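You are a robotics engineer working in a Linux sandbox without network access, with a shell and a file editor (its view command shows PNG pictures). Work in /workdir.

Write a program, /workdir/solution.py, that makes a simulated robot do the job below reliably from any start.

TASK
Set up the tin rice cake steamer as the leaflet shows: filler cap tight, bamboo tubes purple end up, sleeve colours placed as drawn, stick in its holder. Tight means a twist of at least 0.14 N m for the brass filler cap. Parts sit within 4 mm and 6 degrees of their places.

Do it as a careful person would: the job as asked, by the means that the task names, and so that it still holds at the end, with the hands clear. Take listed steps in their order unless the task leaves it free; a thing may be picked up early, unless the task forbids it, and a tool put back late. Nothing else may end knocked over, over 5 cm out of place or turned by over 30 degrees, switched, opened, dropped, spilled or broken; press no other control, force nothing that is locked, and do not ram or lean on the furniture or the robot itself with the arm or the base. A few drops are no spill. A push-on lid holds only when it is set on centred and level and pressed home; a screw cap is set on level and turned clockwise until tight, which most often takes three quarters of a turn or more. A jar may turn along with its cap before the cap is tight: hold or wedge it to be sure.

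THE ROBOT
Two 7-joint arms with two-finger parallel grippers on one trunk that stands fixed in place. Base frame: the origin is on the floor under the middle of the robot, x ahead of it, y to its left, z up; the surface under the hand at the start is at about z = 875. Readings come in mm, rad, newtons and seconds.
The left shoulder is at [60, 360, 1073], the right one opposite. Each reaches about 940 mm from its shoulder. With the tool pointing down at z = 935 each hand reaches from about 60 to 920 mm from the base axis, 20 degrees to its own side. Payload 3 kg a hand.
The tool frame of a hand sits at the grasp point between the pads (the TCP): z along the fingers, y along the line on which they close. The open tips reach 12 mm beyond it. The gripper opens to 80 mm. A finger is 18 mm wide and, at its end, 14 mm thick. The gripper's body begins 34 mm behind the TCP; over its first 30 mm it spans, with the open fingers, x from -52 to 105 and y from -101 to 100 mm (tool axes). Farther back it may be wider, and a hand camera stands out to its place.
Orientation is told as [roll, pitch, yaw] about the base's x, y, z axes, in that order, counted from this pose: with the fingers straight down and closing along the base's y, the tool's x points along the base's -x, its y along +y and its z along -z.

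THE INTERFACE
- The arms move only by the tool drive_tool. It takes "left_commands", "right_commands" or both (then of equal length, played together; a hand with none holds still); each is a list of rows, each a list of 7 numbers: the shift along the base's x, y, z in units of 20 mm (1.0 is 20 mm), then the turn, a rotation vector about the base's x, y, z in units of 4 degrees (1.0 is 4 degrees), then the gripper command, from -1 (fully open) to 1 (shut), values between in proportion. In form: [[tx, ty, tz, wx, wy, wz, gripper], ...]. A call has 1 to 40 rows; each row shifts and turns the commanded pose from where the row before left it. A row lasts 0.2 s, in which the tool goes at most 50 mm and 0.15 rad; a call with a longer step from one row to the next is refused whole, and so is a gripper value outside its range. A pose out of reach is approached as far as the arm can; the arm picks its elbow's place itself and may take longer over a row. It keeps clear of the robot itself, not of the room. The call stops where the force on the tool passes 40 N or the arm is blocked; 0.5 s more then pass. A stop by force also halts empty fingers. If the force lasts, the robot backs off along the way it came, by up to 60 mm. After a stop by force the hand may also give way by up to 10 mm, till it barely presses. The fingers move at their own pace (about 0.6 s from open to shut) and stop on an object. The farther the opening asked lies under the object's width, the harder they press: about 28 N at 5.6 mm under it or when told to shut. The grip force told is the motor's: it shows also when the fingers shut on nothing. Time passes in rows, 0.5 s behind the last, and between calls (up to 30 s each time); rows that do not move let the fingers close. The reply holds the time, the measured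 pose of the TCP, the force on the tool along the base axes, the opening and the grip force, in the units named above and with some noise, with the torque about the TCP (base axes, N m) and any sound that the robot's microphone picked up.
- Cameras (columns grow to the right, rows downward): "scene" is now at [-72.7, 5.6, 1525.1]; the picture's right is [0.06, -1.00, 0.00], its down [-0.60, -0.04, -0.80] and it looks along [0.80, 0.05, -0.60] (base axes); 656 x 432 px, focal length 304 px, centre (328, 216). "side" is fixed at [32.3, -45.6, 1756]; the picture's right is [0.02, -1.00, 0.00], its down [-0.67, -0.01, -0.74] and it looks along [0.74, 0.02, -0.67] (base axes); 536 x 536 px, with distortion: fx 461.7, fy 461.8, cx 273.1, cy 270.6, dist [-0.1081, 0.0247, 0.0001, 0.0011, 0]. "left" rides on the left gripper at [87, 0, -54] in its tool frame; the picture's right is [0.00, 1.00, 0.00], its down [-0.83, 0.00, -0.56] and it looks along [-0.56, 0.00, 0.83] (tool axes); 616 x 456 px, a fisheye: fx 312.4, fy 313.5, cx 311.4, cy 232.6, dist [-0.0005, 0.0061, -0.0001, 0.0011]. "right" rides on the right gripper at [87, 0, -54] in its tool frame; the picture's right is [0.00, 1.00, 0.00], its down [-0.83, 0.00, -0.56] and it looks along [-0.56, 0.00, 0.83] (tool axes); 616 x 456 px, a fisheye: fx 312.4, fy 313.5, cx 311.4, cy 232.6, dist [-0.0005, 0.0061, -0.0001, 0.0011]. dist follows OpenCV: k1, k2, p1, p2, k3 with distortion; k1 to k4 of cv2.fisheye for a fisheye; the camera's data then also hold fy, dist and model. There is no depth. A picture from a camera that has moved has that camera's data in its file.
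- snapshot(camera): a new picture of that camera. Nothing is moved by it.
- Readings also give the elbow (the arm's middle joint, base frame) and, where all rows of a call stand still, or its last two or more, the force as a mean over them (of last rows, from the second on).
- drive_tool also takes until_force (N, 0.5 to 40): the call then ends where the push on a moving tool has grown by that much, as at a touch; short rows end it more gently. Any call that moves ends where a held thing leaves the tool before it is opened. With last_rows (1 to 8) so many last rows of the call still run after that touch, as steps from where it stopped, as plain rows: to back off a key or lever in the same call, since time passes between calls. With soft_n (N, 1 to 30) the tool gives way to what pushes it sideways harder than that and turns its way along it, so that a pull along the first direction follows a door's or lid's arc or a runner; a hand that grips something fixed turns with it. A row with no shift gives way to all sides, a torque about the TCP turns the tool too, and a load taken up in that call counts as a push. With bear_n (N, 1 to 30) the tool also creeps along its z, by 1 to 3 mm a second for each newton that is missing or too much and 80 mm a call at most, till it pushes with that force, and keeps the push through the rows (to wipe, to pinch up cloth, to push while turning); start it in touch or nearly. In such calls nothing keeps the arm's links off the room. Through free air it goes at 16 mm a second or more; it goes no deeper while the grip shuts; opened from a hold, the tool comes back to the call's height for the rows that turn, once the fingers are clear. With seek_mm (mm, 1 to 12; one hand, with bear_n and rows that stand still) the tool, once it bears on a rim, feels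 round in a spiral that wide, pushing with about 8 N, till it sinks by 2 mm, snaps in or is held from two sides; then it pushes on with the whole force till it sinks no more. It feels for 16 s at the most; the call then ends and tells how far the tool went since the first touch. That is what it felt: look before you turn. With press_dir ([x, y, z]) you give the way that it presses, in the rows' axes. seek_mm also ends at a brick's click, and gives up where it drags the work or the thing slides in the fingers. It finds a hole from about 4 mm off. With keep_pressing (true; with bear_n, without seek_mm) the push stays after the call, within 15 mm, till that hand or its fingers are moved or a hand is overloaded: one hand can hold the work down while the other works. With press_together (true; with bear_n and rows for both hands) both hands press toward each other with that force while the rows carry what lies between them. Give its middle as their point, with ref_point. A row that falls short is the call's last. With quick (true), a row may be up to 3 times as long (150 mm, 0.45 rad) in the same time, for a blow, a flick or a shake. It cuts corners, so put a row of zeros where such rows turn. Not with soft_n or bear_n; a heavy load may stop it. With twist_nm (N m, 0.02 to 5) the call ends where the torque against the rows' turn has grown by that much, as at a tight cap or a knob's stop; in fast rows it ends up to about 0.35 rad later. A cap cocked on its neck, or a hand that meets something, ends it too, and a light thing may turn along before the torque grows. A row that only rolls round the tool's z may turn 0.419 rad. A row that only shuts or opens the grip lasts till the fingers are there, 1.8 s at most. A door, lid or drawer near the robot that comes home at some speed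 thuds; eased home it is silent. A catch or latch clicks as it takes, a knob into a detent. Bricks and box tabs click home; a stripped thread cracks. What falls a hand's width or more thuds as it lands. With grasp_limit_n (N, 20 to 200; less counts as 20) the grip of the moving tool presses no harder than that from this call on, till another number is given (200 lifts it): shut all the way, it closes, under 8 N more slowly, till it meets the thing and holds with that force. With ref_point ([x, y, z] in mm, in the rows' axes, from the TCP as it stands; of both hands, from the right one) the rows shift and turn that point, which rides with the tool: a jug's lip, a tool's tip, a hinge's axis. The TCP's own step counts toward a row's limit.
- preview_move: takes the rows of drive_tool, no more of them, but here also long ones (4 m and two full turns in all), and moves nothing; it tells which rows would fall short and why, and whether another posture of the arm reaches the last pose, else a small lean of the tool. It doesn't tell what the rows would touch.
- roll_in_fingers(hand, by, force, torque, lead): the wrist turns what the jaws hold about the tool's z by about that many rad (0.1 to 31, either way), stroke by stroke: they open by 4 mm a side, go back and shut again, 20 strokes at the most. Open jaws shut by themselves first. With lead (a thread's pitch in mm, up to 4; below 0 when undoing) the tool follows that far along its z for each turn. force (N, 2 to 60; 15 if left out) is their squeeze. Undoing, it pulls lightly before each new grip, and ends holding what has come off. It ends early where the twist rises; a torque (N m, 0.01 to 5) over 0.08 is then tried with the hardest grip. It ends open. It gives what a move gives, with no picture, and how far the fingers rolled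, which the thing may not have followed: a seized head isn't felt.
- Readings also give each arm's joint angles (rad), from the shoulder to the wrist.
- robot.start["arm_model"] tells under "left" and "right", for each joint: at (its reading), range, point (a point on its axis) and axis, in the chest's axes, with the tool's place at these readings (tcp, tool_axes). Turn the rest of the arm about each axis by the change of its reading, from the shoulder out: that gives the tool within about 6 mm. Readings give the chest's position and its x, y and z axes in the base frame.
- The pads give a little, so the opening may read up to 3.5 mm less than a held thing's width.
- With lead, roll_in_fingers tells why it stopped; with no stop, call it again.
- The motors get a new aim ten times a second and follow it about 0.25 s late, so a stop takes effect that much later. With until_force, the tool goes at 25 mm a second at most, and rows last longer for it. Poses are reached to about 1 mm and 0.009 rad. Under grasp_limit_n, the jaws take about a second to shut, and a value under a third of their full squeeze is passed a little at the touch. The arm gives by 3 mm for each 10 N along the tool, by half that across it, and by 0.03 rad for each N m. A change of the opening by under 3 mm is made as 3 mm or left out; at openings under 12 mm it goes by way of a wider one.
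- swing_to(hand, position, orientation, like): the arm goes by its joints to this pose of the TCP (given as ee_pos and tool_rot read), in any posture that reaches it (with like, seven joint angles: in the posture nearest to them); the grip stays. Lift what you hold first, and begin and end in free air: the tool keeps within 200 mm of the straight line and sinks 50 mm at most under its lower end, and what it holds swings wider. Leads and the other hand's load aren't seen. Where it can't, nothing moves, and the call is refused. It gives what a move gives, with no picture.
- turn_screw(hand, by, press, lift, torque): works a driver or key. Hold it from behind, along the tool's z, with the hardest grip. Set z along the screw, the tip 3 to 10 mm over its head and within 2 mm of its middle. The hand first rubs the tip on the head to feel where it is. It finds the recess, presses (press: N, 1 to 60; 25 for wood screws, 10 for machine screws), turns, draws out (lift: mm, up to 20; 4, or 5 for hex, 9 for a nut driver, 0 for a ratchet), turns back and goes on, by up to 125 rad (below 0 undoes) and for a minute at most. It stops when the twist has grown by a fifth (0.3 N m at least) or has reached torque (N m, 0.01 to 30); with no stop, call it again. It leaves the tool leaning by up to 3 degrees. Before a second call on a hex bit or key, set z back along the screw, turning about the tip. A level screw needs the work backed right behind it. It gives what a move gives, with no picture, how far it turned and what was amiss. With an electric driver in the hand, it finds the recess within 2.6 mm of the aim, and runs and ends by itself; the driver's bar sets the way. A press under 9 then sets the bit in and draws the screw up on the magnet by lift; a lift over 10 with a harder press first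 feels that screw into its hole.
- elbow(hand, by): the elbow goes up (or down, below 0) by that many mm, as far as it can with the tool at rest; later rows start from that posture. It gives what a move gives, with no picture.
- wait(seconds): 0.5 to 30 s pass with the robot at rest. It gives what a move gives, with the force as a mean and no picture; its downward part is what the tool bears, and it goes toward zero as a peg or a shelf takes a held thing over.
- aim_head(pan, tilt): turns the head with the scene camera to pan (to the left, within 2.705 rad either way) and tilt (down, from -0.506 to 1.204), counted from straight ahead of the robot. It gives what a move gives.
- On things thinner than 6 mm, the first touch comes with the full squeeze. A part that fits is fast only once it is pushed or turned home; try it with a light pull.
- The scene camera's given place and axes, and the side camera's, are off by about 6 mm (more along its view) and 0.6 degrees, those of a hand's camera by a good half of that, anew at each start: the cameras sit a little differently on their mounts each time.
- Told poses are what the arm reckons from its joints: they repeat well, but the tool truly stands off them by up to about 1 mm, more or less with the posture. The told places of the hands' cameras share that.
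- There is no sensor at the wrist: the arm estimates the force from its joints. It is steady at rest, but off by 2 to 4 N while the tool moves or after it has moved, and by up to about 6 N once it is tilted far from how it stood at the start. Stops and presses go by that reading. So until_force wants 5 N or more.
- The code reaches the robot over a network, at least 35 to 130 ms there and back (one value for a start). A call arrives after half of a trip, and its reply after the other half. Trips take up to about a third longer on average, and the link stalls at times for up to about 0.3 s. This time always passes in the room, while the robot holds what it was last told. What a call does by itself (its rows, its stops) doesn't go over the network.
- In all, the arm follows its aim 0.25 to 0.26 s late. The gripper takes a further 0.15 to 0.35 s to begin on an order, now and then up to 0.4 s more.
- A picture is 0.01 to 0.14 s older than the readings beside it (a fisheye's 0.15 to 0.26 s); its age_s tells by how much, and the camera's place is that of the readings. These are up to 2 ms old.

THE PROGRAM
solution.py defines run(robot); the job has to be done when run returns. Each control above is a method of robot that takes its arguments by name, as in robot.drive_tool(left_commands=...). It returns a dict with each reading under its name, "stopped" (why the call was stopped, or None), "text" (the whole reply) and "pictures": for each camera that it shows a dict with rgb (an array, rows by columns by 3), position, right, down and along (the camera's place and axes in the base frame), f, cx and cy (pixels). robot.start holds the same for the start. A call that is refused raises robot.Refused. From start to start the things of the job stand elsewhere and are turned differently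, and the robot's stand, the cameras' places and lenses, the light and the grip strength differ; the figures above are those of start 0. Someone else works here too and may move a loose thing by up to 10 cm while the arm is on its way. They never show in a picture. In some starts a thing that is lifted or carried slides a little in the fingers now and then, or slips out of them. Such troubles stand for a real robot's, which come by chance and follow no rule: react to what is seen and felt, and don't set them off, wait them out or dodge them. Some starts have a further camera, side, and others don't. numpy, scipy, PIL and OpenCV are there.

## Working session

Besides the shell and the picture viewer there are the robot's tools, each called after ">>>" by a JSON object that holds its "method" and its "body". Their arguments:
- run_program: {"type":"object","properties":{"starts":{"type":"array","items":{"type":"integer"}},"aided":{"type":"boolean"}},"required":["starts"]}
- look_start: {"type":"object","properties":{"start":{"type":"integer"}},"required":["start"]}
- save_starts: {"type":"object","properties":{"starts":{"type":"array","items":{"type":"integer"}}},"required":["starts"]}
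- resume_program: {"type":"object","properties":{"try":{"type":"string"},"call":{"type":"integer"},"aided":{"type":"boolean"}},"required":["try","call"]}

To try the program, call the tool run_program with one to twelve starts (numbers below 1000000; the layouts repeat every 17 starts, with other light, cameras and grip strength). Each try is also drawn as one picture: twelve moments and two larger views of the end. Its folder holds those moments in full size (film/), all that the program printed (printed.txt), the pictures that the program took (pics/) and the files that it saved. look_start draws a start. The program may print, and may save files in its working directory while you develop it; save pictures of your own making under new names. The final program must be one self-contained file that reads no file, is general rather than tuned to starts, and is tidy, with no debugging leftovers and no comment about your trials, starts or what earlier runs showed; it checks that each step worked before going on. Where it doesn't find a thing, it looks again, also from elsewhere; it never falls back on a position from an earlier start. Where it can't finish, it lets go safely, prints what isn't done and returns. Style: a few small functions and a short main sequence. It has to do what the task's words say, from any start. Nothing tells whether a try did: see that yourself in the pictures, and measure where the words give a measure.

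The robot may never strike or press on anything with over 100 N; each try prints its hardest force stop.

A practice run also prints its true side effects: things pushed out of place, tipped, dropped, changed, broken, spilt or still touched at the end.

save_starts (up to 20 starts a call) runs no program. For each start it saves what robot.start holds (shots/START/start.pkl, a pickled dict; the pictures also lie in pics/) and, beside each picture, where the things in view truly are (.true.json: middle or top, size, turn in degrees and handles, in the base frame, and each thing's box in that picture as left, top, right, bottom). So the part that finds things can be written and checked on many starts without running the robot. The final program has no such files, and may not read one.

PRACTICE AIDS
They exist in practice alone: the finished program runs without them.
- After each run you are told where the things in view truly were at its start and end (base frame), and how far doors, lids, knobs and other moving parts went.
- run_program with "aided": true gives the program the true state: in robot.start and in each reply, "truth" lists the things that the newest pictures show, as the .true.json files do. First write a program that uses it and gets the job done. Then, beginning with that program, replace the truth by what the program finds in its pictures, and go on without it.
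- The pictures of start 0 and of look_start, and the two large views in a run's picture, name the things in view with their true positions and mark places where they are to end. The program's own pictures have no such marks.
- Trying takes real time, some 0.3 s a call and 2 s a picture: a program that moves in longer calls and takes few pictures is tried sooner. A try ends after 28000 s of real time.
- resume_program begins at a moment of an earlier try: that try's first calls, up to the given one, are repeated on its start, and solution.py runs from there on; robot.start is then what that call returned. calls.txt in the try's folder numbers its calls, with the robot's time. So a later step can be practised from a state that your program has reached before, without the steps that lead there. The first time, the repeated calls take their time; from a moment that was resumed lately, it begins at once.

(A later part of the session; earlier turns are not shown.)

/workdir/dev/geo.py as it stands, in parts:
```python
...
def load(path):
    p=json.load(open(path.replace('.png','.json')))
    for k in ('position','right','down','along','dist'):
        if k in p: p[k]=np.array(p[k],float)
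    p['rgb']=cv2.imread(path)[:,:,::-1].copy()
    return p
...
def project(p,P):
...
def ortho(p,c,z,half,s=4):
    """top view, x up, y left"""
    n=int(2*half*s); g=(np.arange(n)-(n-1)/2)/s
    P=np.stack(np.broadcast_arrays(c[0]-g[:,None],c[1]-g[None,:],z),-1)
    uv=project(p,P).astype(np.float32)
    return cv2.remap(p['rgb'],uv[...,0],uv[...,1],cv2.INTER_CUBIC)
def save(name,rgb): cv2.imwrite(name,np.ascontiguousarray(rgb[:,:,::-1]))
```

```bash
cd /workdir; cat > dev/base.py <<'EOF'
import numpy as np, cv2, json, pickle, os, time
from scipy.spatial.transform import Rotation as Rot
DOWN=np.diag([-1.,1.,-1.])
def rpy(r=0,p=0,y=0): return Rot.from_euler('xyz',[r,p,y],degrees=True).as_matrix()@DOWN
def att(yaw=0,lean=0,roll=0):
    "lean>0: fingers point forward (along the heading yaw)"
    return Rot.from_euler('z',yaw,degrees=True).as_matrix()@Rot.from_euler('y',-lean,degrees=True).as_matrix()@Rot.from_euler('z',roll,degrees=True).as_matrix()@DOWN
class Bot:
    def __init__(s,robot):
        s.r=robot; s.last=robot.start; s.grip={'left':-1.,'right':-1.}; s.n=0
    def pos(s,h): return np.array(s.last[h+'_ee_pos'],float)
    def rot(s,h): return Rot.from_euler('xyz',s.last[h+'_tool_rot']).as_matrix()@DOWN
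    def do(s,name,**k):
        s.last=getattr(s.r,name)(**k); return s.last
    def rows(s,h,p,R,step=40,turn=0.12):
        d=np.asarray(p,float)-s.pos(h); w=Rot.from_matrix(R@s.rot(h).T).as_rotvec()
        n=max(1,int(np.ceil(max(np.linalg.norm(d)/step,np.linalg.norm(w)/turn))))
        return [[*map(float,d/n/20),*map(float,np.degrees(w)/n/4),s.grip[h]]]*n
    def go(s,h,p,R=None,step=40,turn=0.12,**k):
        R=s.rot(h) if R is None else R
        rows=s.rows(h,p,R,step,turn)
        for i in range(0,len(rows),40):
            s.do('drive_tool',**{h+'_commands':rows[i:i+40]},**k)
            if s.last['stopped']: break
        e=s.pos(h)-p; a=np.degrees(Rot.from_matrix(s.rot(h)@R.T).as_rotvec())
        print('go',h,np.round(p,1),'err',e.round(1),a.round(2),'F',s.last[h+'_ft_force'],'w',s.last[h+'_width'],s.last['stopped'],'t',s.last['clock'])
        return s.last
    def jaw(s,h,w,**k):
        s.grip[h]=float(np.clip(1-w/40,-1,1))
        s.do('drive_tool',**{h+'_commands':[[0,0,0,0,0,0,s.grip[h]]]},**k)
        print('jaw',h,w,s.last[h+'_width'],s.last[h+'_grasp_force'],s.last['stopped'])
    def snap(s,cam):
        r=s.r.snapshot(camera=cam); s.snapreply=r
        return r['pictures'][cam]
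    def look(s,h,target,dist,yaw=0,down=56):
        "camera looks at target from dist; heading yaw, looking down by 'down' degrees"
        R=att(yaw,56-down)
        along=R@np.array([-.56,0,.828]); cam=np.asarray(target,float)-along*dist
        s.go(h,cam-R@np.array([87,0,-54.]),R)
        return s.snap(h)
def truth(reply,name): return [t for t in reply.get('truth',[]) if name in t['name']]
EOF
cat > dev/e1.py <<'EOF'
def run(robot):
    b=Bot(robot)
    print(os.getcwd(), os.listdir('.'), os.path.exists('/workdir/dev'))
    print(type(robot.start['truth']), str(robot.start['truth'])[:300])
    b.go('left',[520,420,1250],att(0,0))
    print(b.last['text']); print(list(b.last), list(b.last['pictures']))
    b.look('left',[695,610,1020],330,0,25)
    print(b.snapreply['text'], list(b.snapreply))
    b.look('left',[670,490,950],190,0,25)
    b.look('left',[670,740,950],190,0,25)
    b.look('left',[725,740,1080],190,0,25)
    b.look('left',[725,520,1080],190,0,25)
    b.go('left',[520,300,1200],att(0,0))
    b.look('left',[735,253,960],230,0,56)
    b.look('left',[735,253,960],230,0,80)
    b.look('left',[735,253,960],230,0,30)
    b.look('left',[735,253,960],230,60,60)
    b.go('left',[520,300,1250],att(0,0))
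    b.look('right',[743,-6,900],200,20,56)
    b.look('right',[743,-6,900],200,20,80)
    b.look('right',[740,-240,930],250,0,56)
    b.look('right',[740,-240,930],220,0,25)
    b.look('right',[708,-312,900],150,0,40)
    b.look('right',[760,-240,960],230,0,85)
EOF
cat dev/base.py dev/e1.py > solution.py
```

```text
(no output)
```

>>> {"method": "run_program", "body": {"starts": [0], "aided": true}}

```text
start 0: the program ran to its end; ended at 40 s after 33 calls; force stops 0; side effects: none; picture: runs/003_start0/film.png
truly, at the start (base frame, mm): tin steamer boiler middle [735.0, 253.0, 935.0], turned -95.0 degrees; tin nozzle lid middle [743.0, -6.0, 898.0], turned -53.0 degrees; bamboo tube middle [803.0, -155.0, 956.0], turned -88.0 degrees; cloth grip sleeve middle [701.0, -194.0, 916.0], turned -88.0 degrees; bamboo tube middle [805.0, -211.0, 956.0], turned -88.0 degrees; cloth grip sleeve middle [703.0, -258.0, 916.0], turned -88.0 degrees; bamboo tube middle [807.0, -267.0, 956.0], turned -88.0 degrees; cloth grip sleeve middle [699.0, -130.0, 916.0], turned -88.0 degrees; push stick middle [807.0, -313.0, 969.0], turned -88.0 degrees; brass filler cap middle [708.0, -312.0, 897.0], turned -88.0 degrees; steamer parts tray middle [747.0, -124.0, 892.0], turned -88.0 degrees; ice block middle [911.0, 188.0, 896.0], turned -180.0 degrees
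truly, at the end (base frame, mm): tin steamer boiler middle [735.0, 253.0, 935.0], turned -95.0 degrees; tin nozzle lid middle [743.0, -6.0, 898.0], turned -53.0 degrees; bamboo tube middle [803.0, -155.0, 956.0], turned -88.0 degrees; cloth grip sleeve middle [701.0, -194.0, 916.0], turned -88.0 degrees; bamboo tube middle [805.0, -211.0, 956.0], turned -88.0 degrees; cloth grip sleeve middle [703.0, -258.0, 916.0], turned -88.0 degrees; bamboo tube middle [807.0, -267.0, 956.0], turned -88.0 degrees; cloth grip sleeve middle [699.0, -130.0, 916.0], turned -88.0 degrees; push stick middle [807.0, -313.0, 969.0], turned -88.0 degrees; brass filler cap middle [708.0, -312.0, 897.0], turned -88.0 degrees; steamer parts tray middle [747.0, -124.0, 892.0], turned -88.0 degrees; drinking glass middle [910.0, -185.0, 918.0], turned -180.0 degrees; calamansi middle [899.0, -457.0, 889.0], turned -101.0 degrees; garlic clove middle [940.0, -90.0, 882.0], turned -10.0 degrees; calamansi middle [942.0, -457.0, 888.0], turned -59.0 degrees; calamansi middle [901.0, -499.0, 888.0], turned 180.0 degrees
truly, parts that move: baking cabinet right drawer slides from 0 (shut) to 328 (open) mm: 0 at the start, 0 to 0 on the way, 0 at the end; bowl cabinet left drawer slides from 0 (shut) to 328 (open) mm: 0 at the start, 0 to 0 on the way, 0 at the end; mould plunger slides from 0 (shut) to 12 (open) mm: -0 at the start, -0 to -0 on the way, -0 at the end
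0.2, 1073.1]
chest axes: [[1.0, 0.0001, -0.0002], [-0.0001, 1.0, 0.0002], [0.0002, -0.0002, 1.0]]
head pan, tilt: [0.061, 0.648]
['stopped', 'text', 'clock', 'left_ee_pos', 'left_tool_rot', 'left_ft_force', 'left_wrist_torque', 'left_width', 'left_grasp_force', 'left_joint angles', 'left_elbow', 'right_ee_pos', 'right_tool_rot', 'right_ft_force', 'right_wrist_torque', 'right_width', 'right_grasp_force', 'right_joint angles', 'right_elbow', "left joints allow a turn about the tool's z of", 'chest position', 'chest axes', 'head pan, tilt', 'truth', 'pictures'] []
go left [ 498.3  610.  1157.6] err [-0.4 -1.4  0.7] [ 0.    0.29 -0.17] F [-0.1, -2.8, 1.6] w 80.0 None t 3.7
taken ['stopped', 'text', 'taken', 'truth', 'pictures']
go left [ 600.2  490.  1028.6] err [-0.9  0.8 -0.3] [-0.    0.    0.11] F [-2.1, -1.1, 0.4] w 80.0 None t 5.6
go left [ 600.2  740.  1028.6] err [0.6 0.3 0.4] [-0.1  -0.23 -0.06] F [-1.5, -3.0, 1.9] w 80.0 None t 7.9
go left [ 655.2  740.  1158.6] err [-0.1 -0.6 -0.4] [0.29 0.12 0.29] F [-1.9, -1.7, 1.5] w 80.0 None t 9.5
go left [ 655.2  520.  1158.6] err [-0.4 -0.8  0.3] [ 0.   -0.17  0.11] F [0.9, -1.6, 1.2] w 80.0 None t 11.4
go left [ 520  300 1200] err [0.  1.1 0.3] [ 0.11 -0.17  0.  ] F [-1.5, 0.7, -0.4] w 80.0 None t 13.6
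go left [ 693.2  253.  1096.4] err [-0.3 -0.4  0.8] [-0.52  0.29 -0.17] F [0.1, -0.6, -0.9] w 80.0 None t 16.1
go left [ 752.3  253.  1101.6] err [-11.5   0.   -1.6] [-0.12 -4.98 -0.24] F [0.2, -1.0, -1.1] w 80.0 None t 17.7
go left [ 637.6  253.  1064.3] err [-0.4  0.3 -0.1] [-0.    0.22  0.46] F [-0.5, -2.2, -0.1] w 80.0 None t 20.2
go left [ 718.9  225.1 1099. ] err [1.3 0.8 0.5] [-0.02 -0.25 -0.17] F [-2.5, -1.6, 0.2] w 80.0 None t 23.6
go left [ 520  300 1250] err [ 0.9 -1.2 -0.5] [ 0.23  0.06 -0.29] F [-0.2, -2.4, 0.6] w 80.0 None t 26.2
go right [ 719.5  -14.6 1011.6] err [-0.3 -0.6  1.4] [-0.14 -0.29 -0.  ] F [-0.7, -0.7, -1.3] w 80.0 None t 29.7
go right [ 764.2    1.7 1012.1] err [-30.  -12.    0.5] [  5.77 -15.15   0.05] F [-0.1, -0.9, 1.1] w 80.0 None t 31.1
go right [ 687. -240. 1083.] err [-0.8 -0.5  0.1] [-0.11  0.11  0.  ] F [-2.3, 0.6, -0.1] w 80.0 None t 33.4
go right [ 643.  -240.  1021.2] err [ 0.8  1.8 -0.2] [-0.1   0.12 -0.17] F [-2.1, -1.9, 1.4] w 80.0 None t 36.1
go right [ 691.5 -312.   968.3] err [-0.7  0.4 -0.3] [ 0.28 -0.27  0.37] F [-2.4, 1.3, 0.3] w 80.0 None t 37.5
go right [ 789.6 -240.  1099.6] err [-26.1 -19.9 -35.1] [ -0.24 -11.98  -0.14] F [0.8, -1.5, 0.1] w 80.0 None t 39.8
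```

```bash
cd /workdir; ls runs/003_start0 runs/003_start0/pics; head -c 1500 runs/003_start0/printed.txt; cat > dev/mont.py <<'EOF'
import sys,cv2,numpy as np,glob
# mont.py out cols scale files...
out,cols,s=sys.argv[1],int(sys.argv[2]),float(sys.argv[3])
ims=[]
for f in sys.argv[4:]:
    im=cv2.imread(f)
    if 'left' in f or 'right' in f: im=im[::-1,::-1].copy()
    im=cv2.resize(im,None,fx=s,fy=s,interpolation=cv2.INTER_CUBIC if s>1 else cv2.INTER_AREA)
    cv2.putText(im,f.split('/')[-1][:-4],(5,20),0,0.6,(0,0,255),2); ims.append(im)
H=max(i.shape[0] for i in ims);W=max(i.shape[1] for i in ims)
ims=[cv2.copyMakeBorder(i,0,H-i.shape[0],0,W-i.shape[1],0) for i in ims]
while len(ims)%cols: ims.append(np.zeros_like(ims[0]))
cv2.imwrite(out,np.vstack([np.hstack(ims[i:i+cols]) for i in range(0,len(ims),cols)]))
EOF
```

```text
runs/003_start0:
calls.txt
film
film.png
pics
printed.txt
solution.py

runs/003_start0/pics:
000_left.json
000_left.png
000_right.json
000_right.png
000_scene.json
000_scene.png
000_side.json
000_side.png
003_left.json
003_left.png
006_left.json
006_left.png
008_left.json
008_left.png
010_left.json
010_left.png
013_left.json
013_left.png
016_left.json
016_left.png
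019_left.json
019_left.png
021_left.json
021_left.png
024_left.json
024_left.png
028_right.json
028_right.png
030_right.json
030_right.png
032_right.json
032_right.png
035_right.json
035_right.png
037_right.json
037_right.png
039_right.json
039_right.png
/workdir/runs/003_start0 ['.link', 'solution.py', 'printed.txt', 'pics'] True
<class 'list'> [{'name': 'tin steamer boiler', 'centre': [735.0, 253.0, 935.0], 'size': [224.0, 162.0, 120.0], 'yaw': -95.0, 'tilt': 0, 'foot_top_z': [875.0, 995.0]}, {'name': 'tin nozzle lid', 'centre': [743.0, -6.0, 898.0], 'size': [166.0, 166.0, 34.0], 'yaw': -53.0, 'tilt': 0, 'foot_top_z': [881.0, 915.0]}, {'n
go left [ 520  420 1250] err [-0.3  0.2 -0.4] [-0.11 -0.11 -0.  ] F [-1.3, -2.3, 0.2] w 80.0 None t 1.9
clock: 1.9
left_ee_pos: [519.7, 420.2, 1249.6]
left_tool_rot: [-0.002, -0.002, 0.0]
left_ft_force: [-1.3, -2.3, 0.2]
left_wrist_torque: [0.13, -0.21, 0.04]
left_width: 80.0
left_grasp_force: 0.1
left_joint angles: [-0.005, -0.298, -0.105, 1.934, -0.03, 1.503, -0.105]
left_elbow: [44.9, 369.0, 1399.1]
right_ee_pos: [587.5, -364.4, 1207.8]
right_tool_rot: [0.0, 0.0, 0.0]
right_ft_force: [-1.7, -0.7, 0.3]
right_wrist_torque: [0.12, -0.23, 0.09]
right_width: 80.0
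right_grasp_force: 0.0
right_joint angles: [0.003, -0.112, -0.01, 1.847, -0.002, 1.407, -0.007]
right_elbow: [107.0, -360.8, 1396.1]
left joints allow a turn about the tool's z of: [3.665, -2.269]
chest position: [0.2, -0.2, 1073.1]
chest axes: [[1.0, 0.0001, -0.0002], [-0.0001, 1.0, 0.0002], [0.0002, -0.0002, 1.0]]
head pan, tilt: [0.061, 0.648]
['stopped', 'text', 'clock', 'left_ee_pos', 'left_tool_rot', 'left_ft_force', 'left_wrist_torque', 'left_width', 'left_grasp_force', 'left_joint angles', 'left_elbow', 'right_ee_pos', 'righ
```

```bash
cd /workdir; P=runs/003_start0/pics; python3 dev/mont.py tmp/a.png 2 1.5 $P/006_left.png $P/008_left.png $P/010_left.png $P/013_left.png; python3 dev/mont.py tmp/b.png 2 1.5 $P/016_left.png $P/019_left.png $P/021_left.png $P/024_left.png;  python3 dev/mont.py tmp/c.png 2 1.5 $P/028_right.png $P/032_right.png $P/035_right.png $P/037_right.png
```

```text
(no output)
```

View /workdir/tmp/a.png

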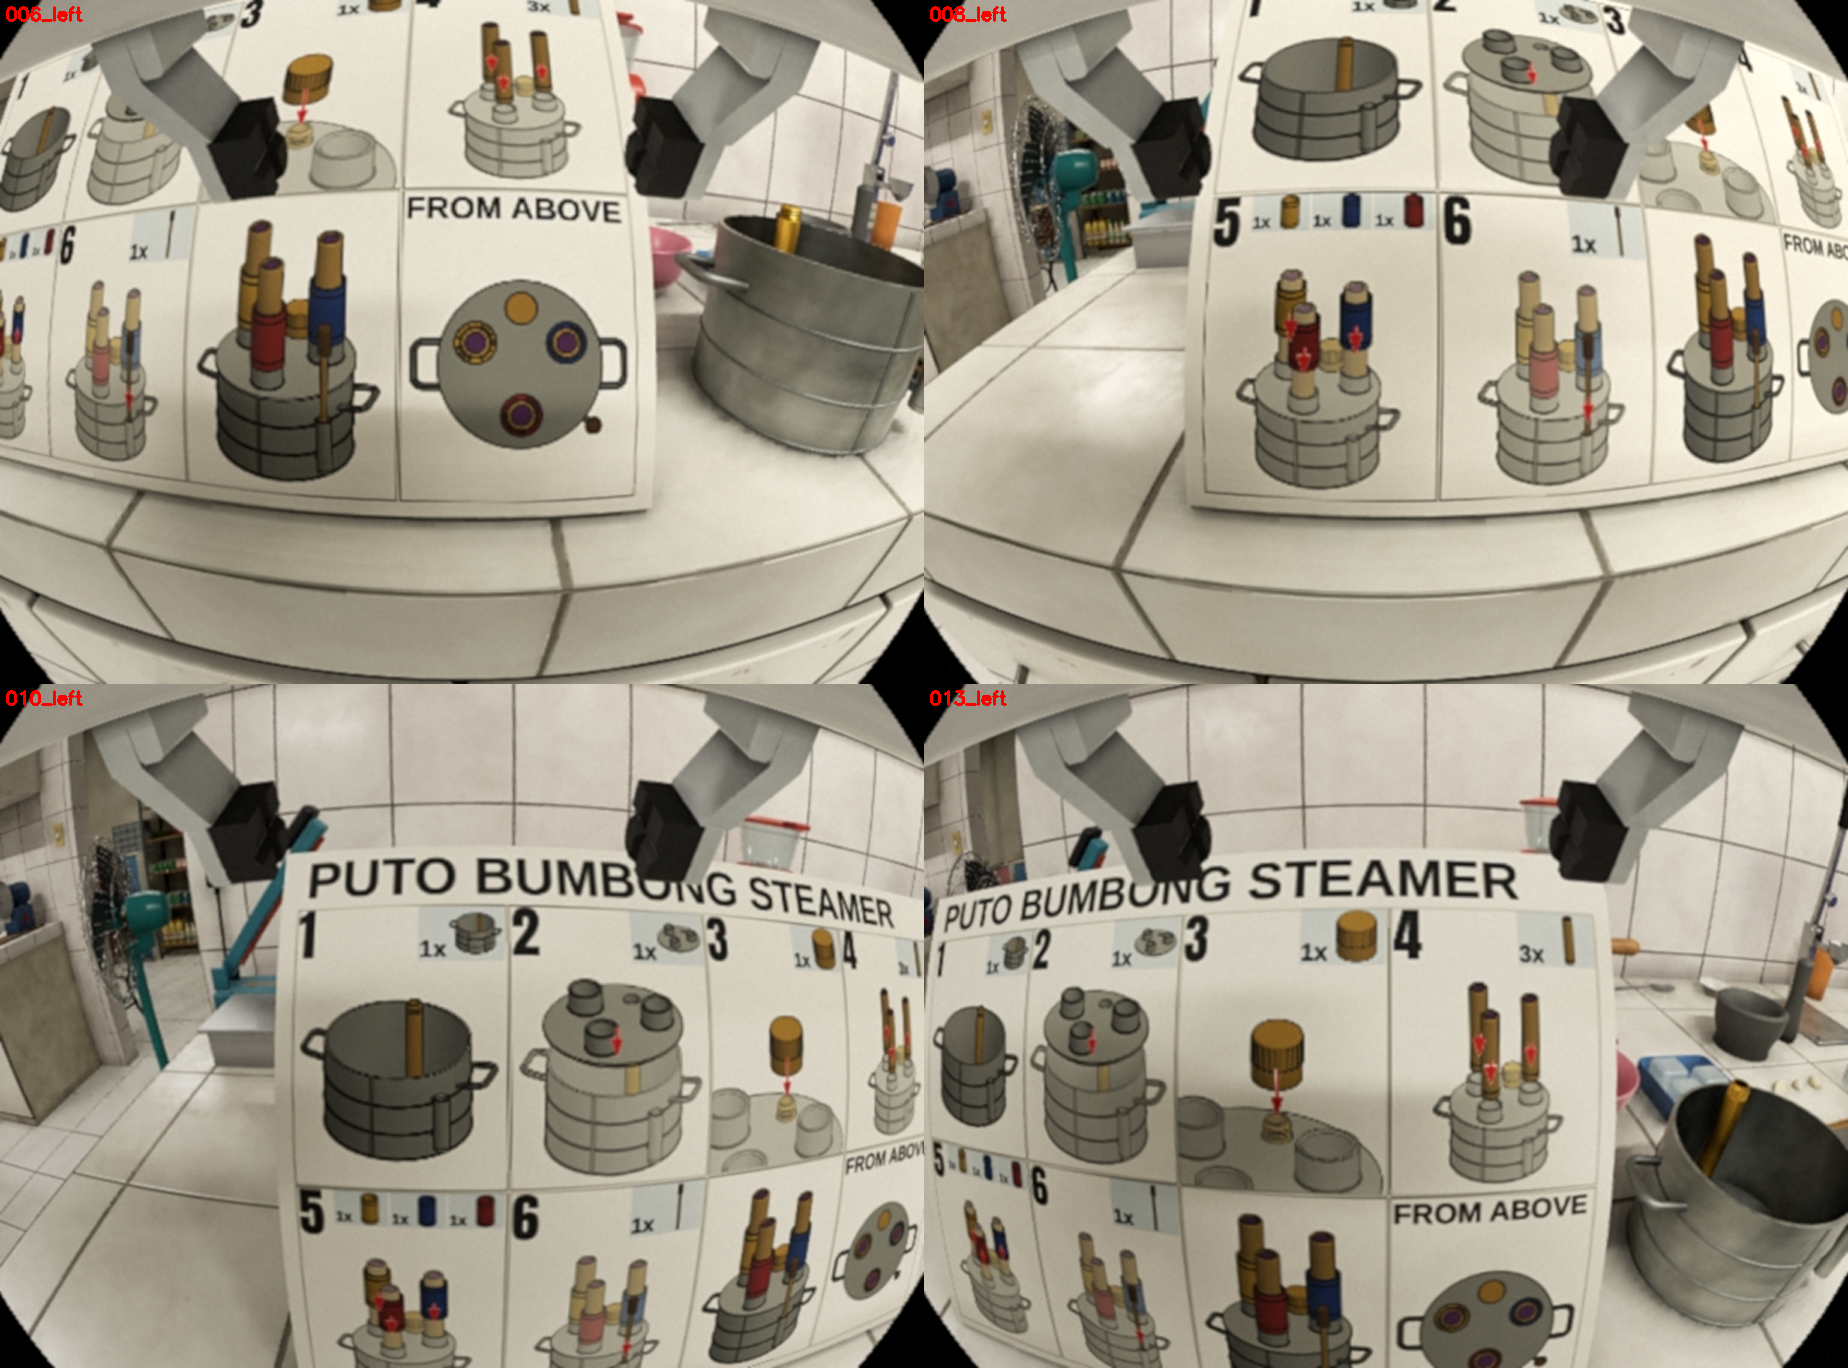

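View /workdir/tmp/b.png

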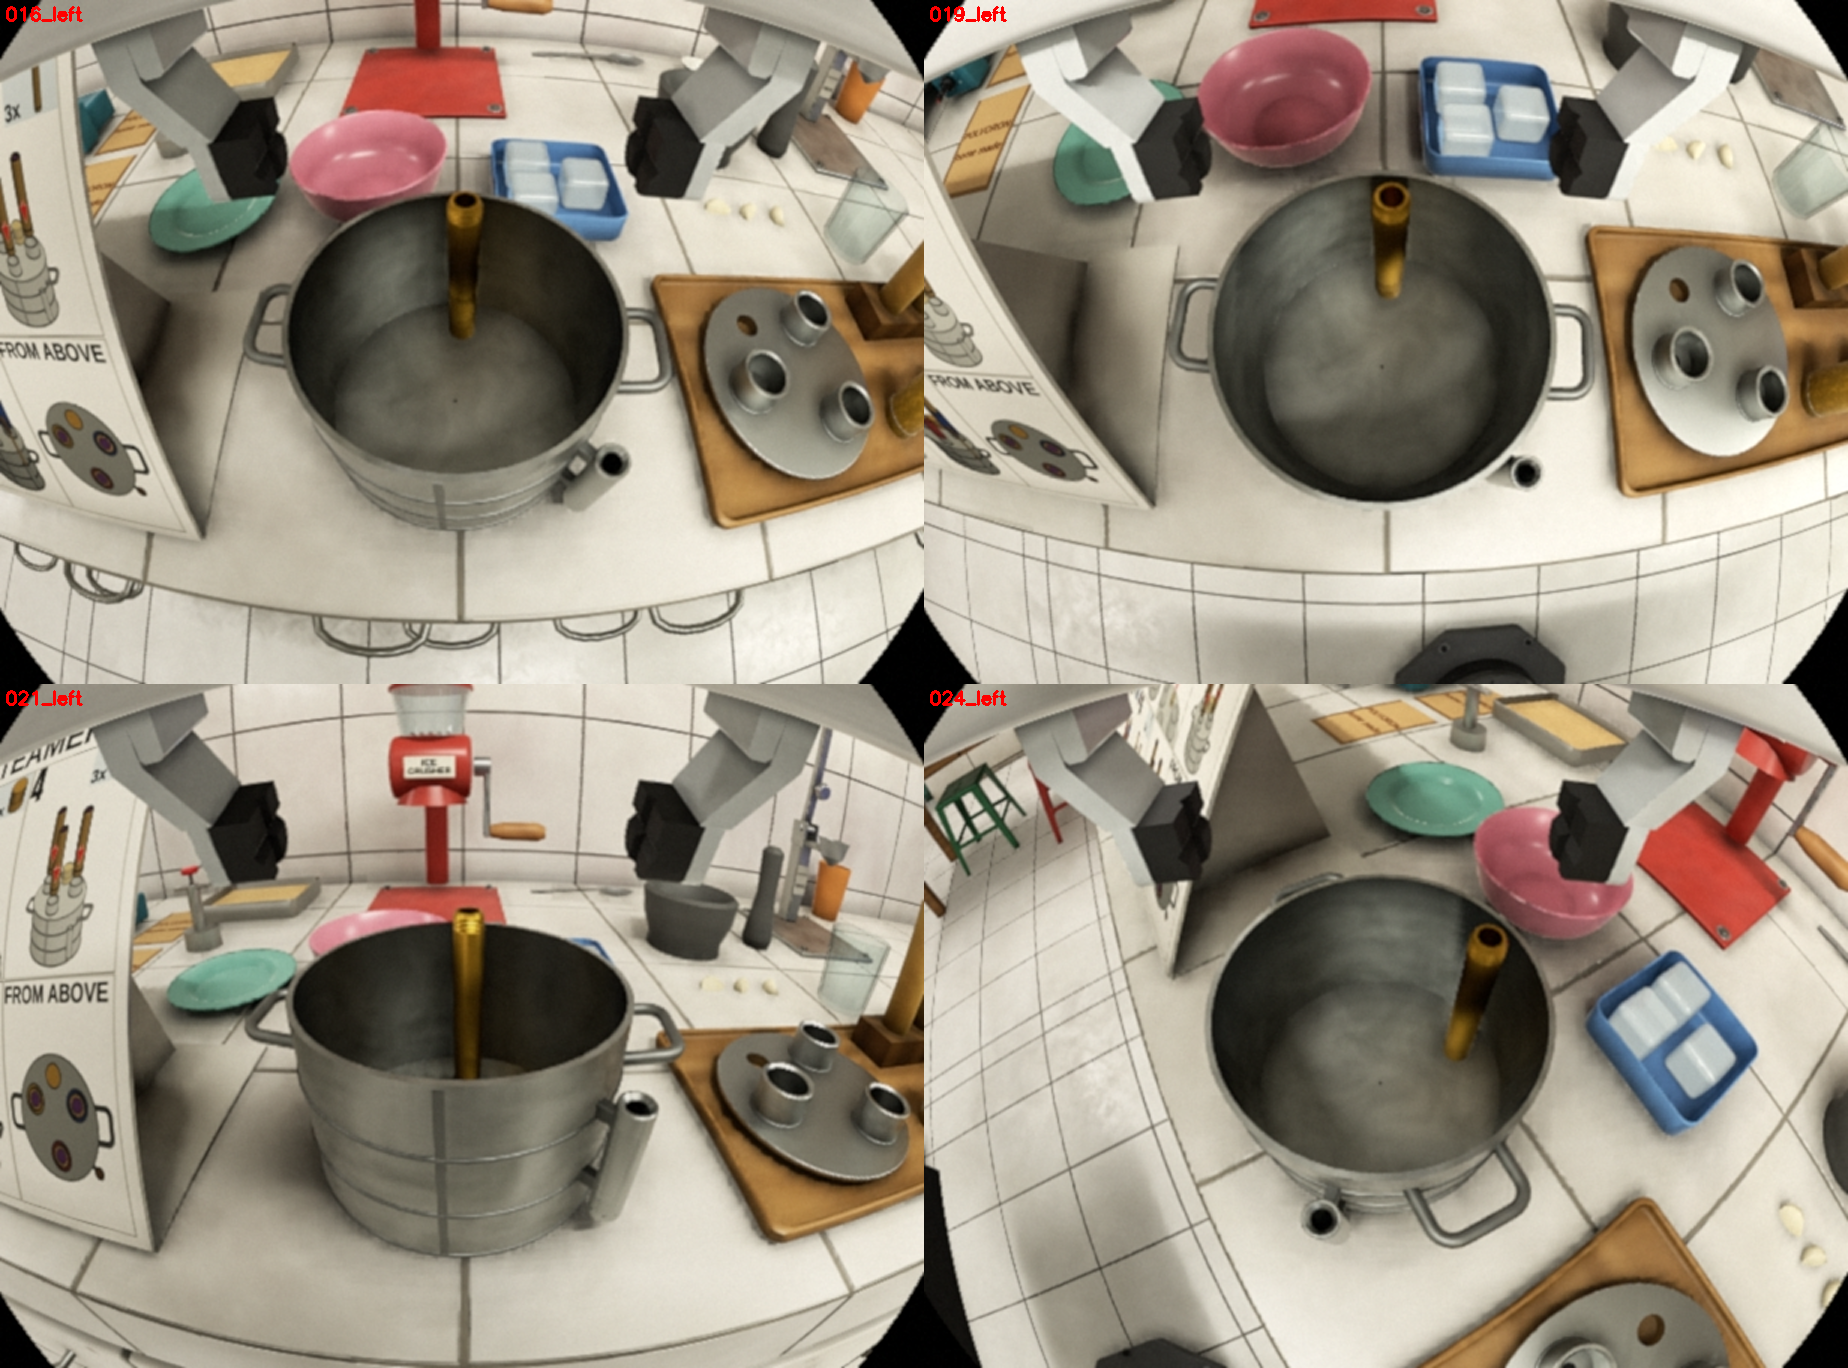

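View /workdir/tmp/c.png

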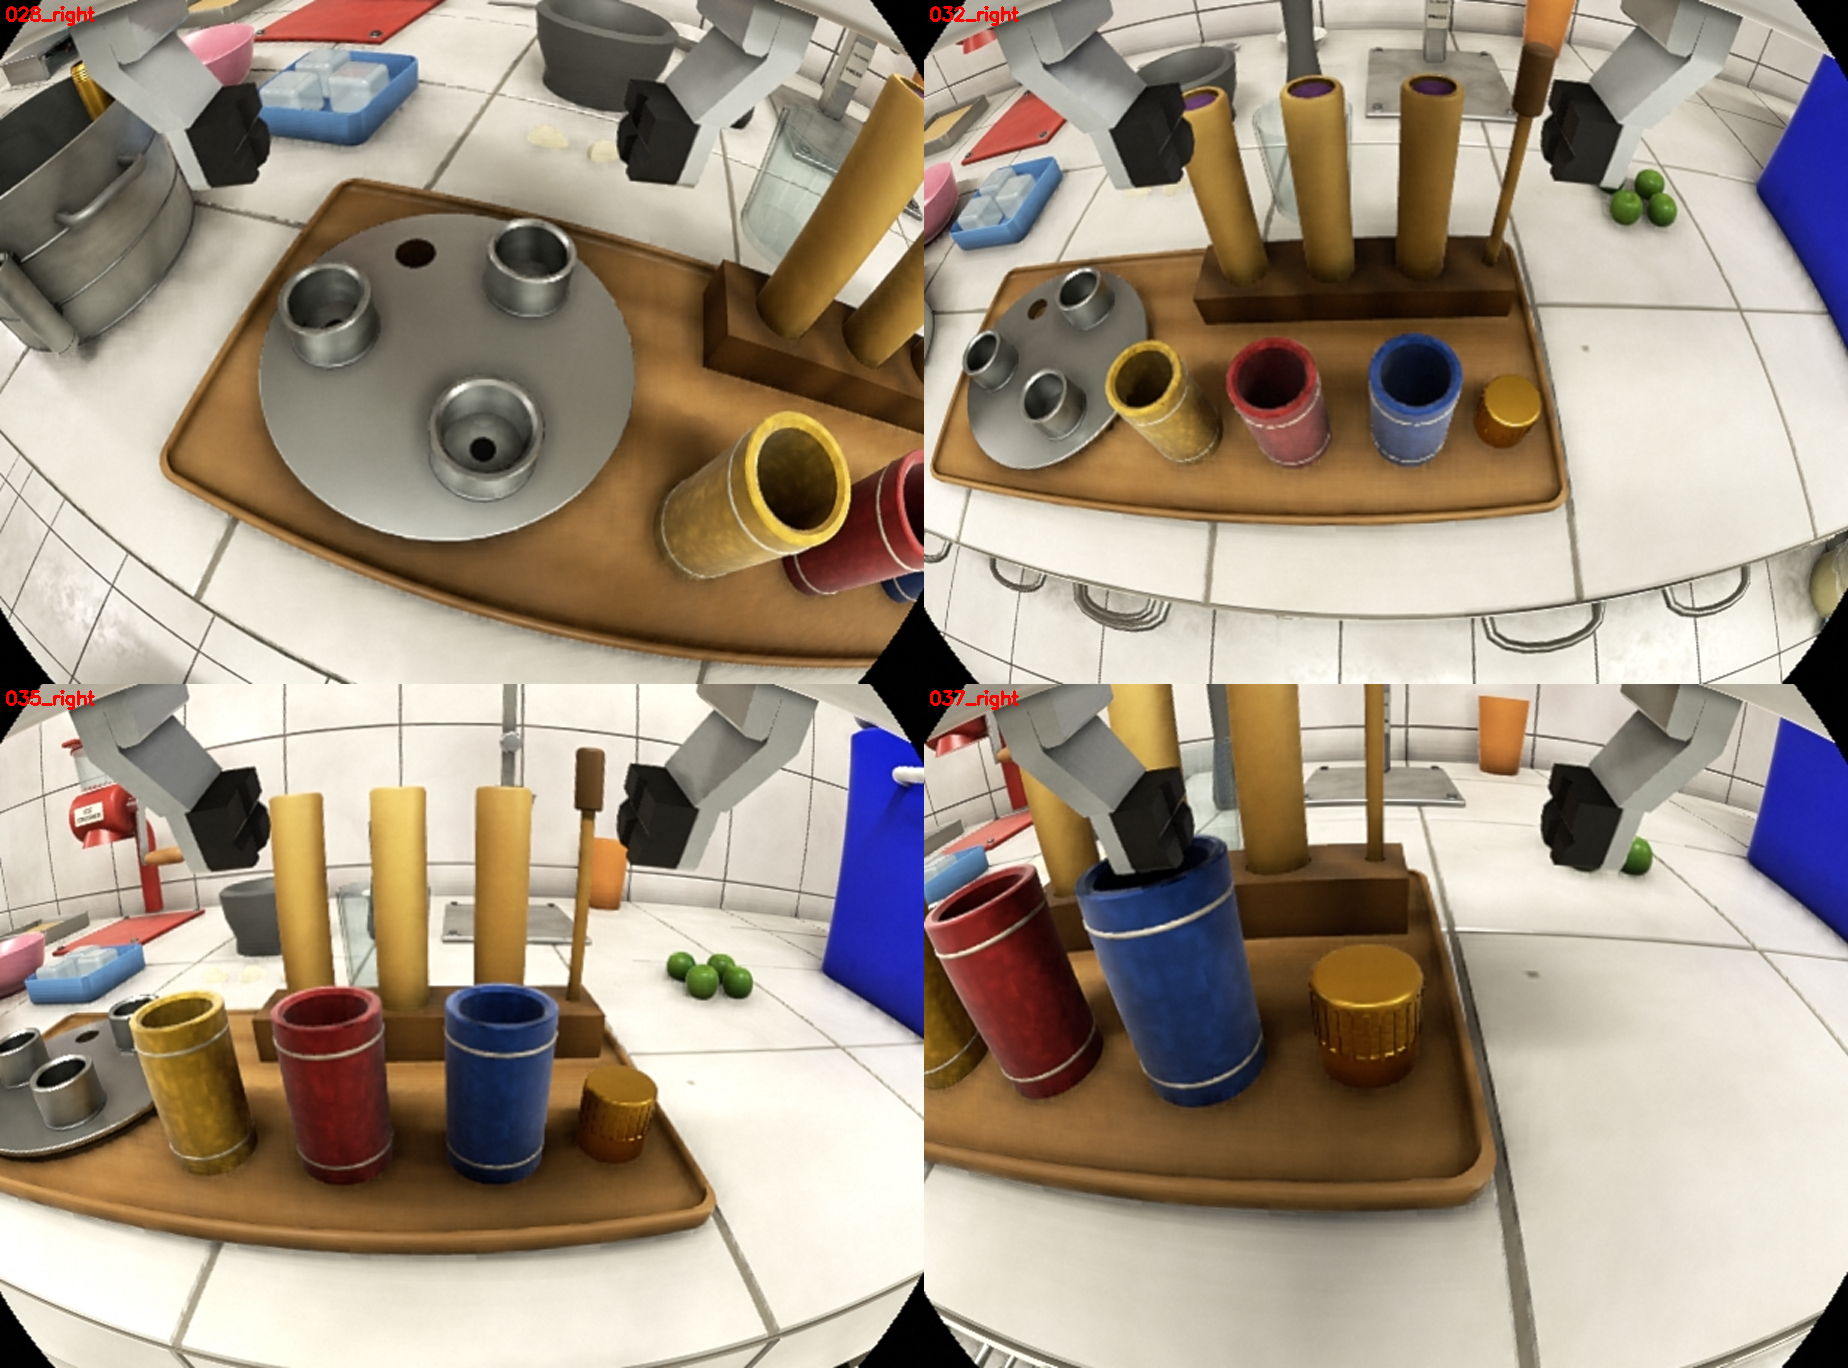

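```bash
cd /workdir; cat > dev/tr.py <<'EOF'
import json
def things(i):
    T={}
    for c in ['scene','side','left','right']:
        for t in json.load(open(f'/workdir/shots/{i}/pics/000_{c}.true.json'))['things']:
            T[(t['name'],tuple(t['centre']))]=t
    return list(T.values())
def get(i,name): return sorted([t for t in things(i) if name in t['name']],key=lambda t:-t['centre'][1])
EOF
python3 -c "
import sys; sys.path.insert(0,'dev')
from geo import *; from tr import *
def virt(p,target,half,n=300):
    d=np.array(target,float)-p['position']; D=np.linalg.norm(d); d/=D
    r=np.cross(d,[0,0,1.]); r/=np.linalg.norm(r); dn=np.cross(d,r)
    g=np.linspace(-half,half,n)
    P=np.array(target)+g[None,:,None]*r+g[:,None,None]*dn
    uv=project(p,P).astype(np.float32)
    return cv2.remap(p['rgb'],uv[...,0],uv[...,1],cv2.INTER_CUBIC)
A=[];B=[]
for i in range(17):
    l=load(f'shots/{i}/pics/000_left.png'); r=load(f'shots/{i}/pics/000_right.png')
    b=np.array(get(i,'boiler')[0]['centre'])
    a=virt(l,b+[-50,220,10],120); cv2.putText(a,str(i),(5,20),0,0.7,(255,0,0),2); A.append(a)
    t=np.array(get(i,'tube')[1]['centre'])
    a=virt(r,t+[-40,-20,10],130); cv2.putText(a,str(i),(5,20),0,0.7,(255,0,0),2); B.append(a)
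for L,n in ((A,'a'),(B,'b')):
    L.append(L[0]*0); save(f'tmp/{n}.png',np.vstack([np.hstack(L[k:k+6]) for k in (0,6,12)]))
"
```

```text
(no output)
```

View /workdir/tmp/a.png

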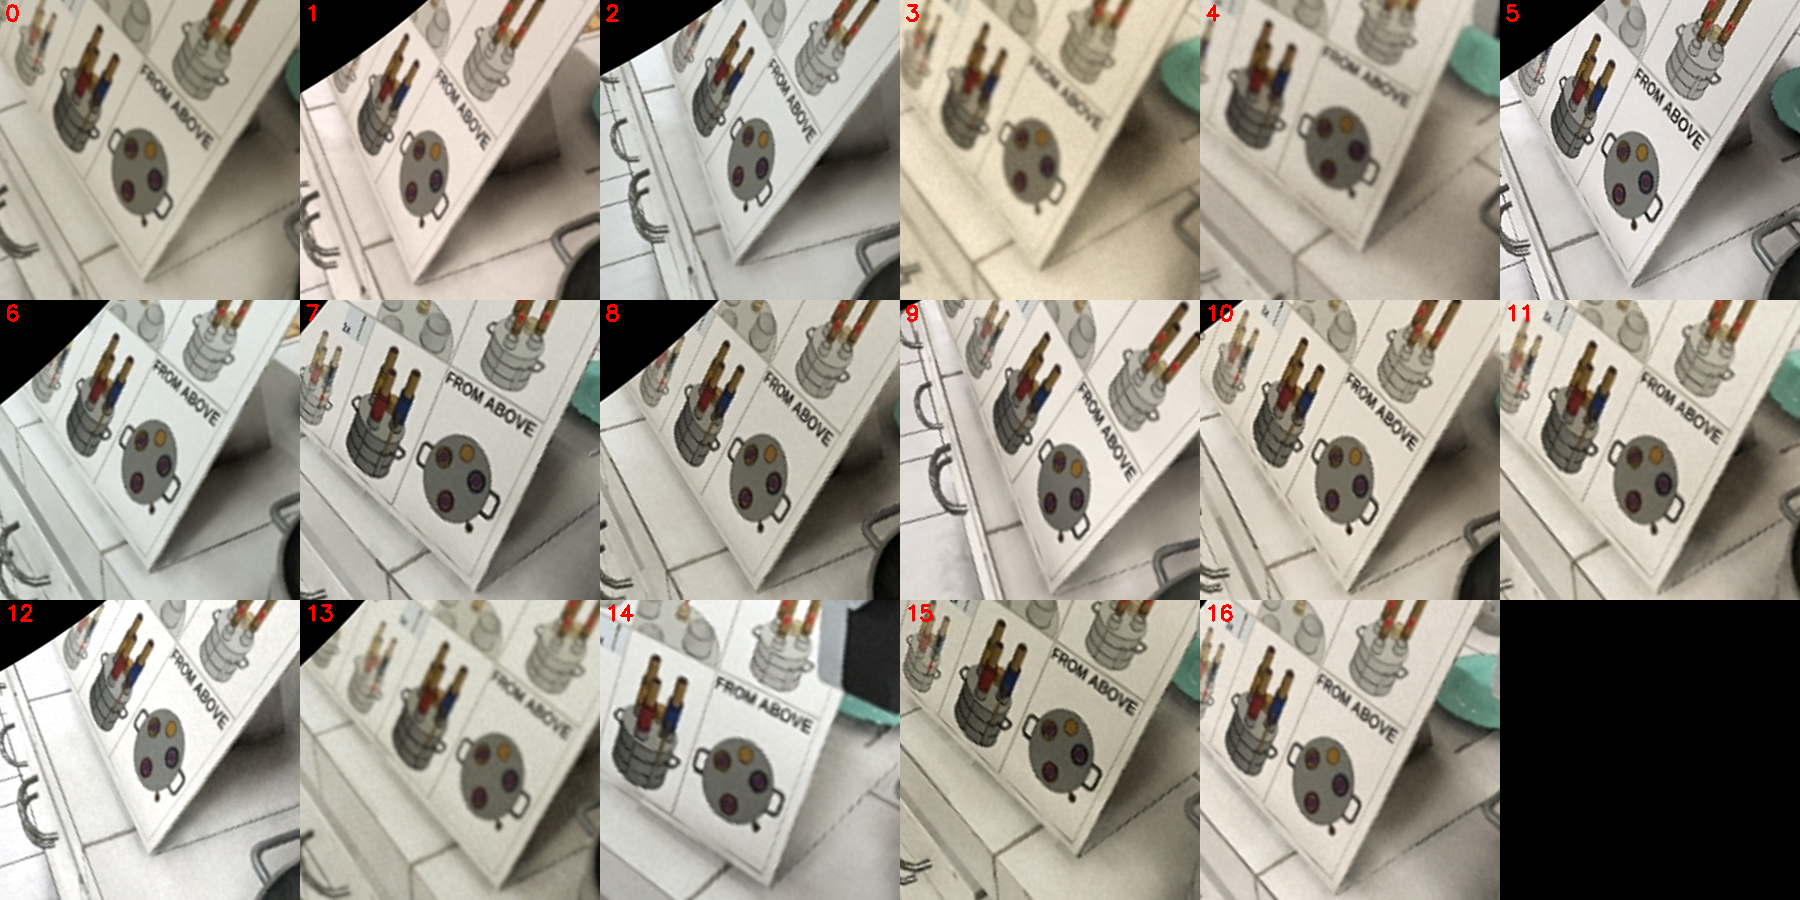

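View /workdir/tmp/b.png

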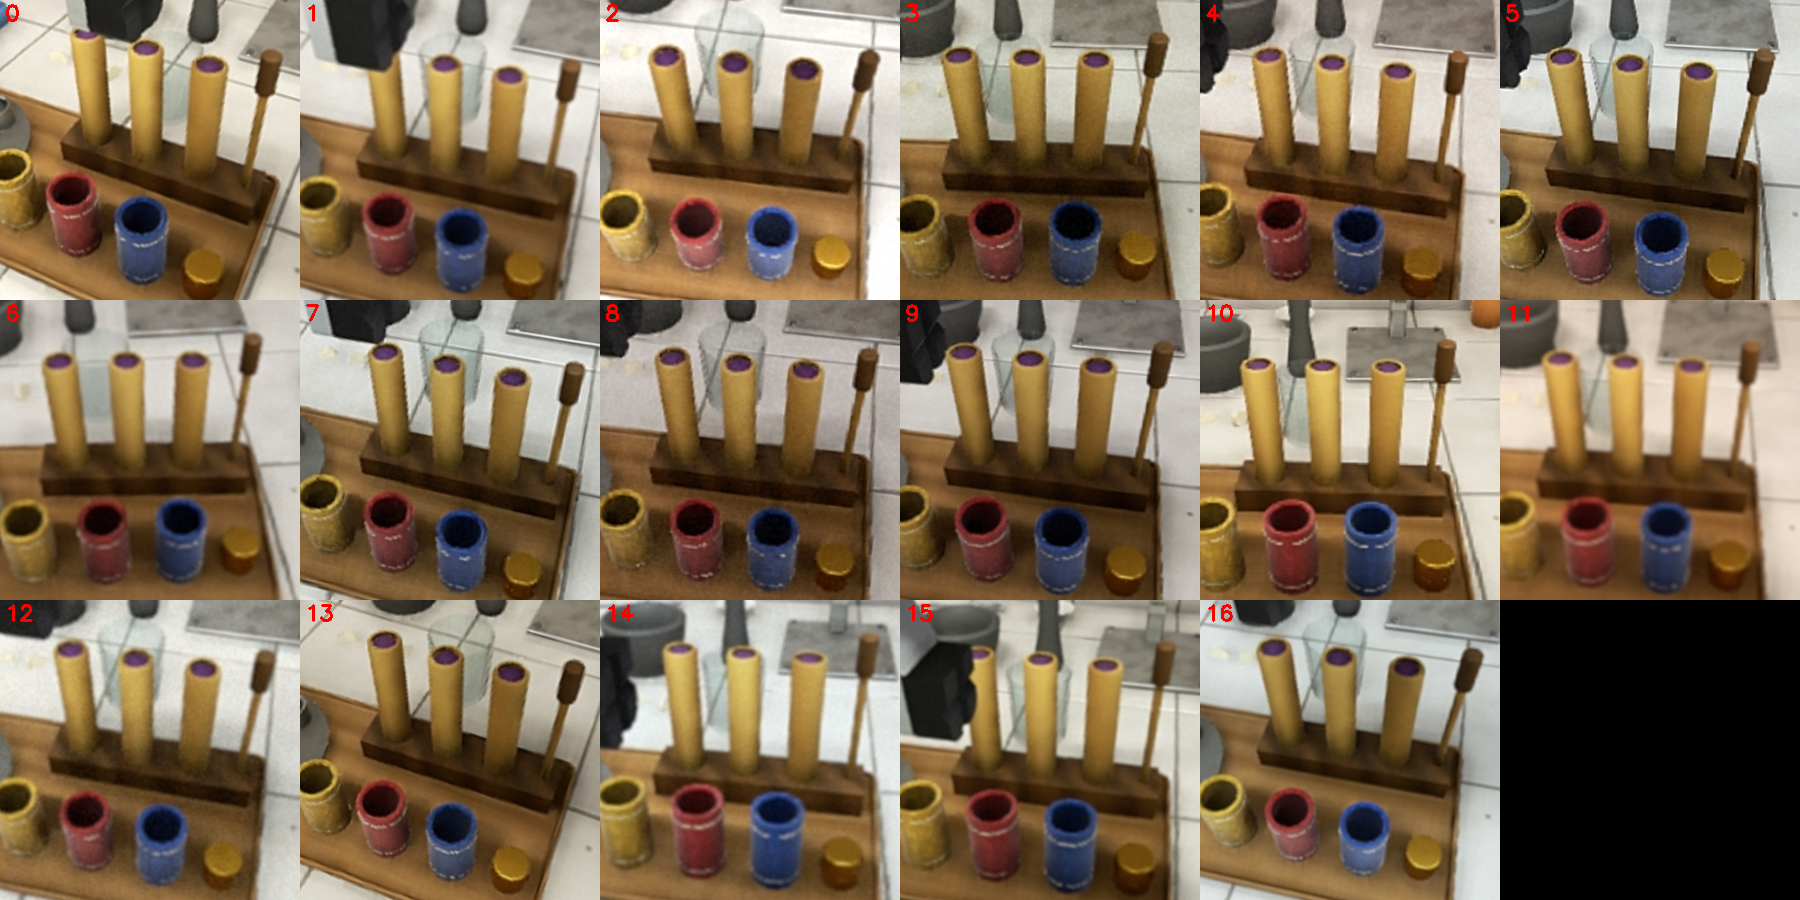

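```bash
cd /workdir
python3 -c "
import sys; sys.path.insert(0,'dev')
from geo import *
P='runs/003_start0/pics/'
def grid(im,s,half):
    im=im.copy(); n=im.shape[0]
    for k in range(-half,half+1,10):
        v=int(n/2+k*s)
        cv2.line(im,(v,0),(v,8 if k%50 else 20),(255,0,0),1); cv2.line(im,(0,v),(8 if k%50 else 20,v),(255,0,0),1)
    return im
a=[grid(ortho(load(P+'030_right.png'),[743,-6],z,100,4),4,100) for z in (889,915)]
b=[grid(ortho(load(P+'019_left.png'),[735,253],z,100,4),4,100) for z in (977,995)]
save('tmp/a.png',np.vstack([np.hstack(a),np.hstack(b)]))
"
```

```text
(no output)
```

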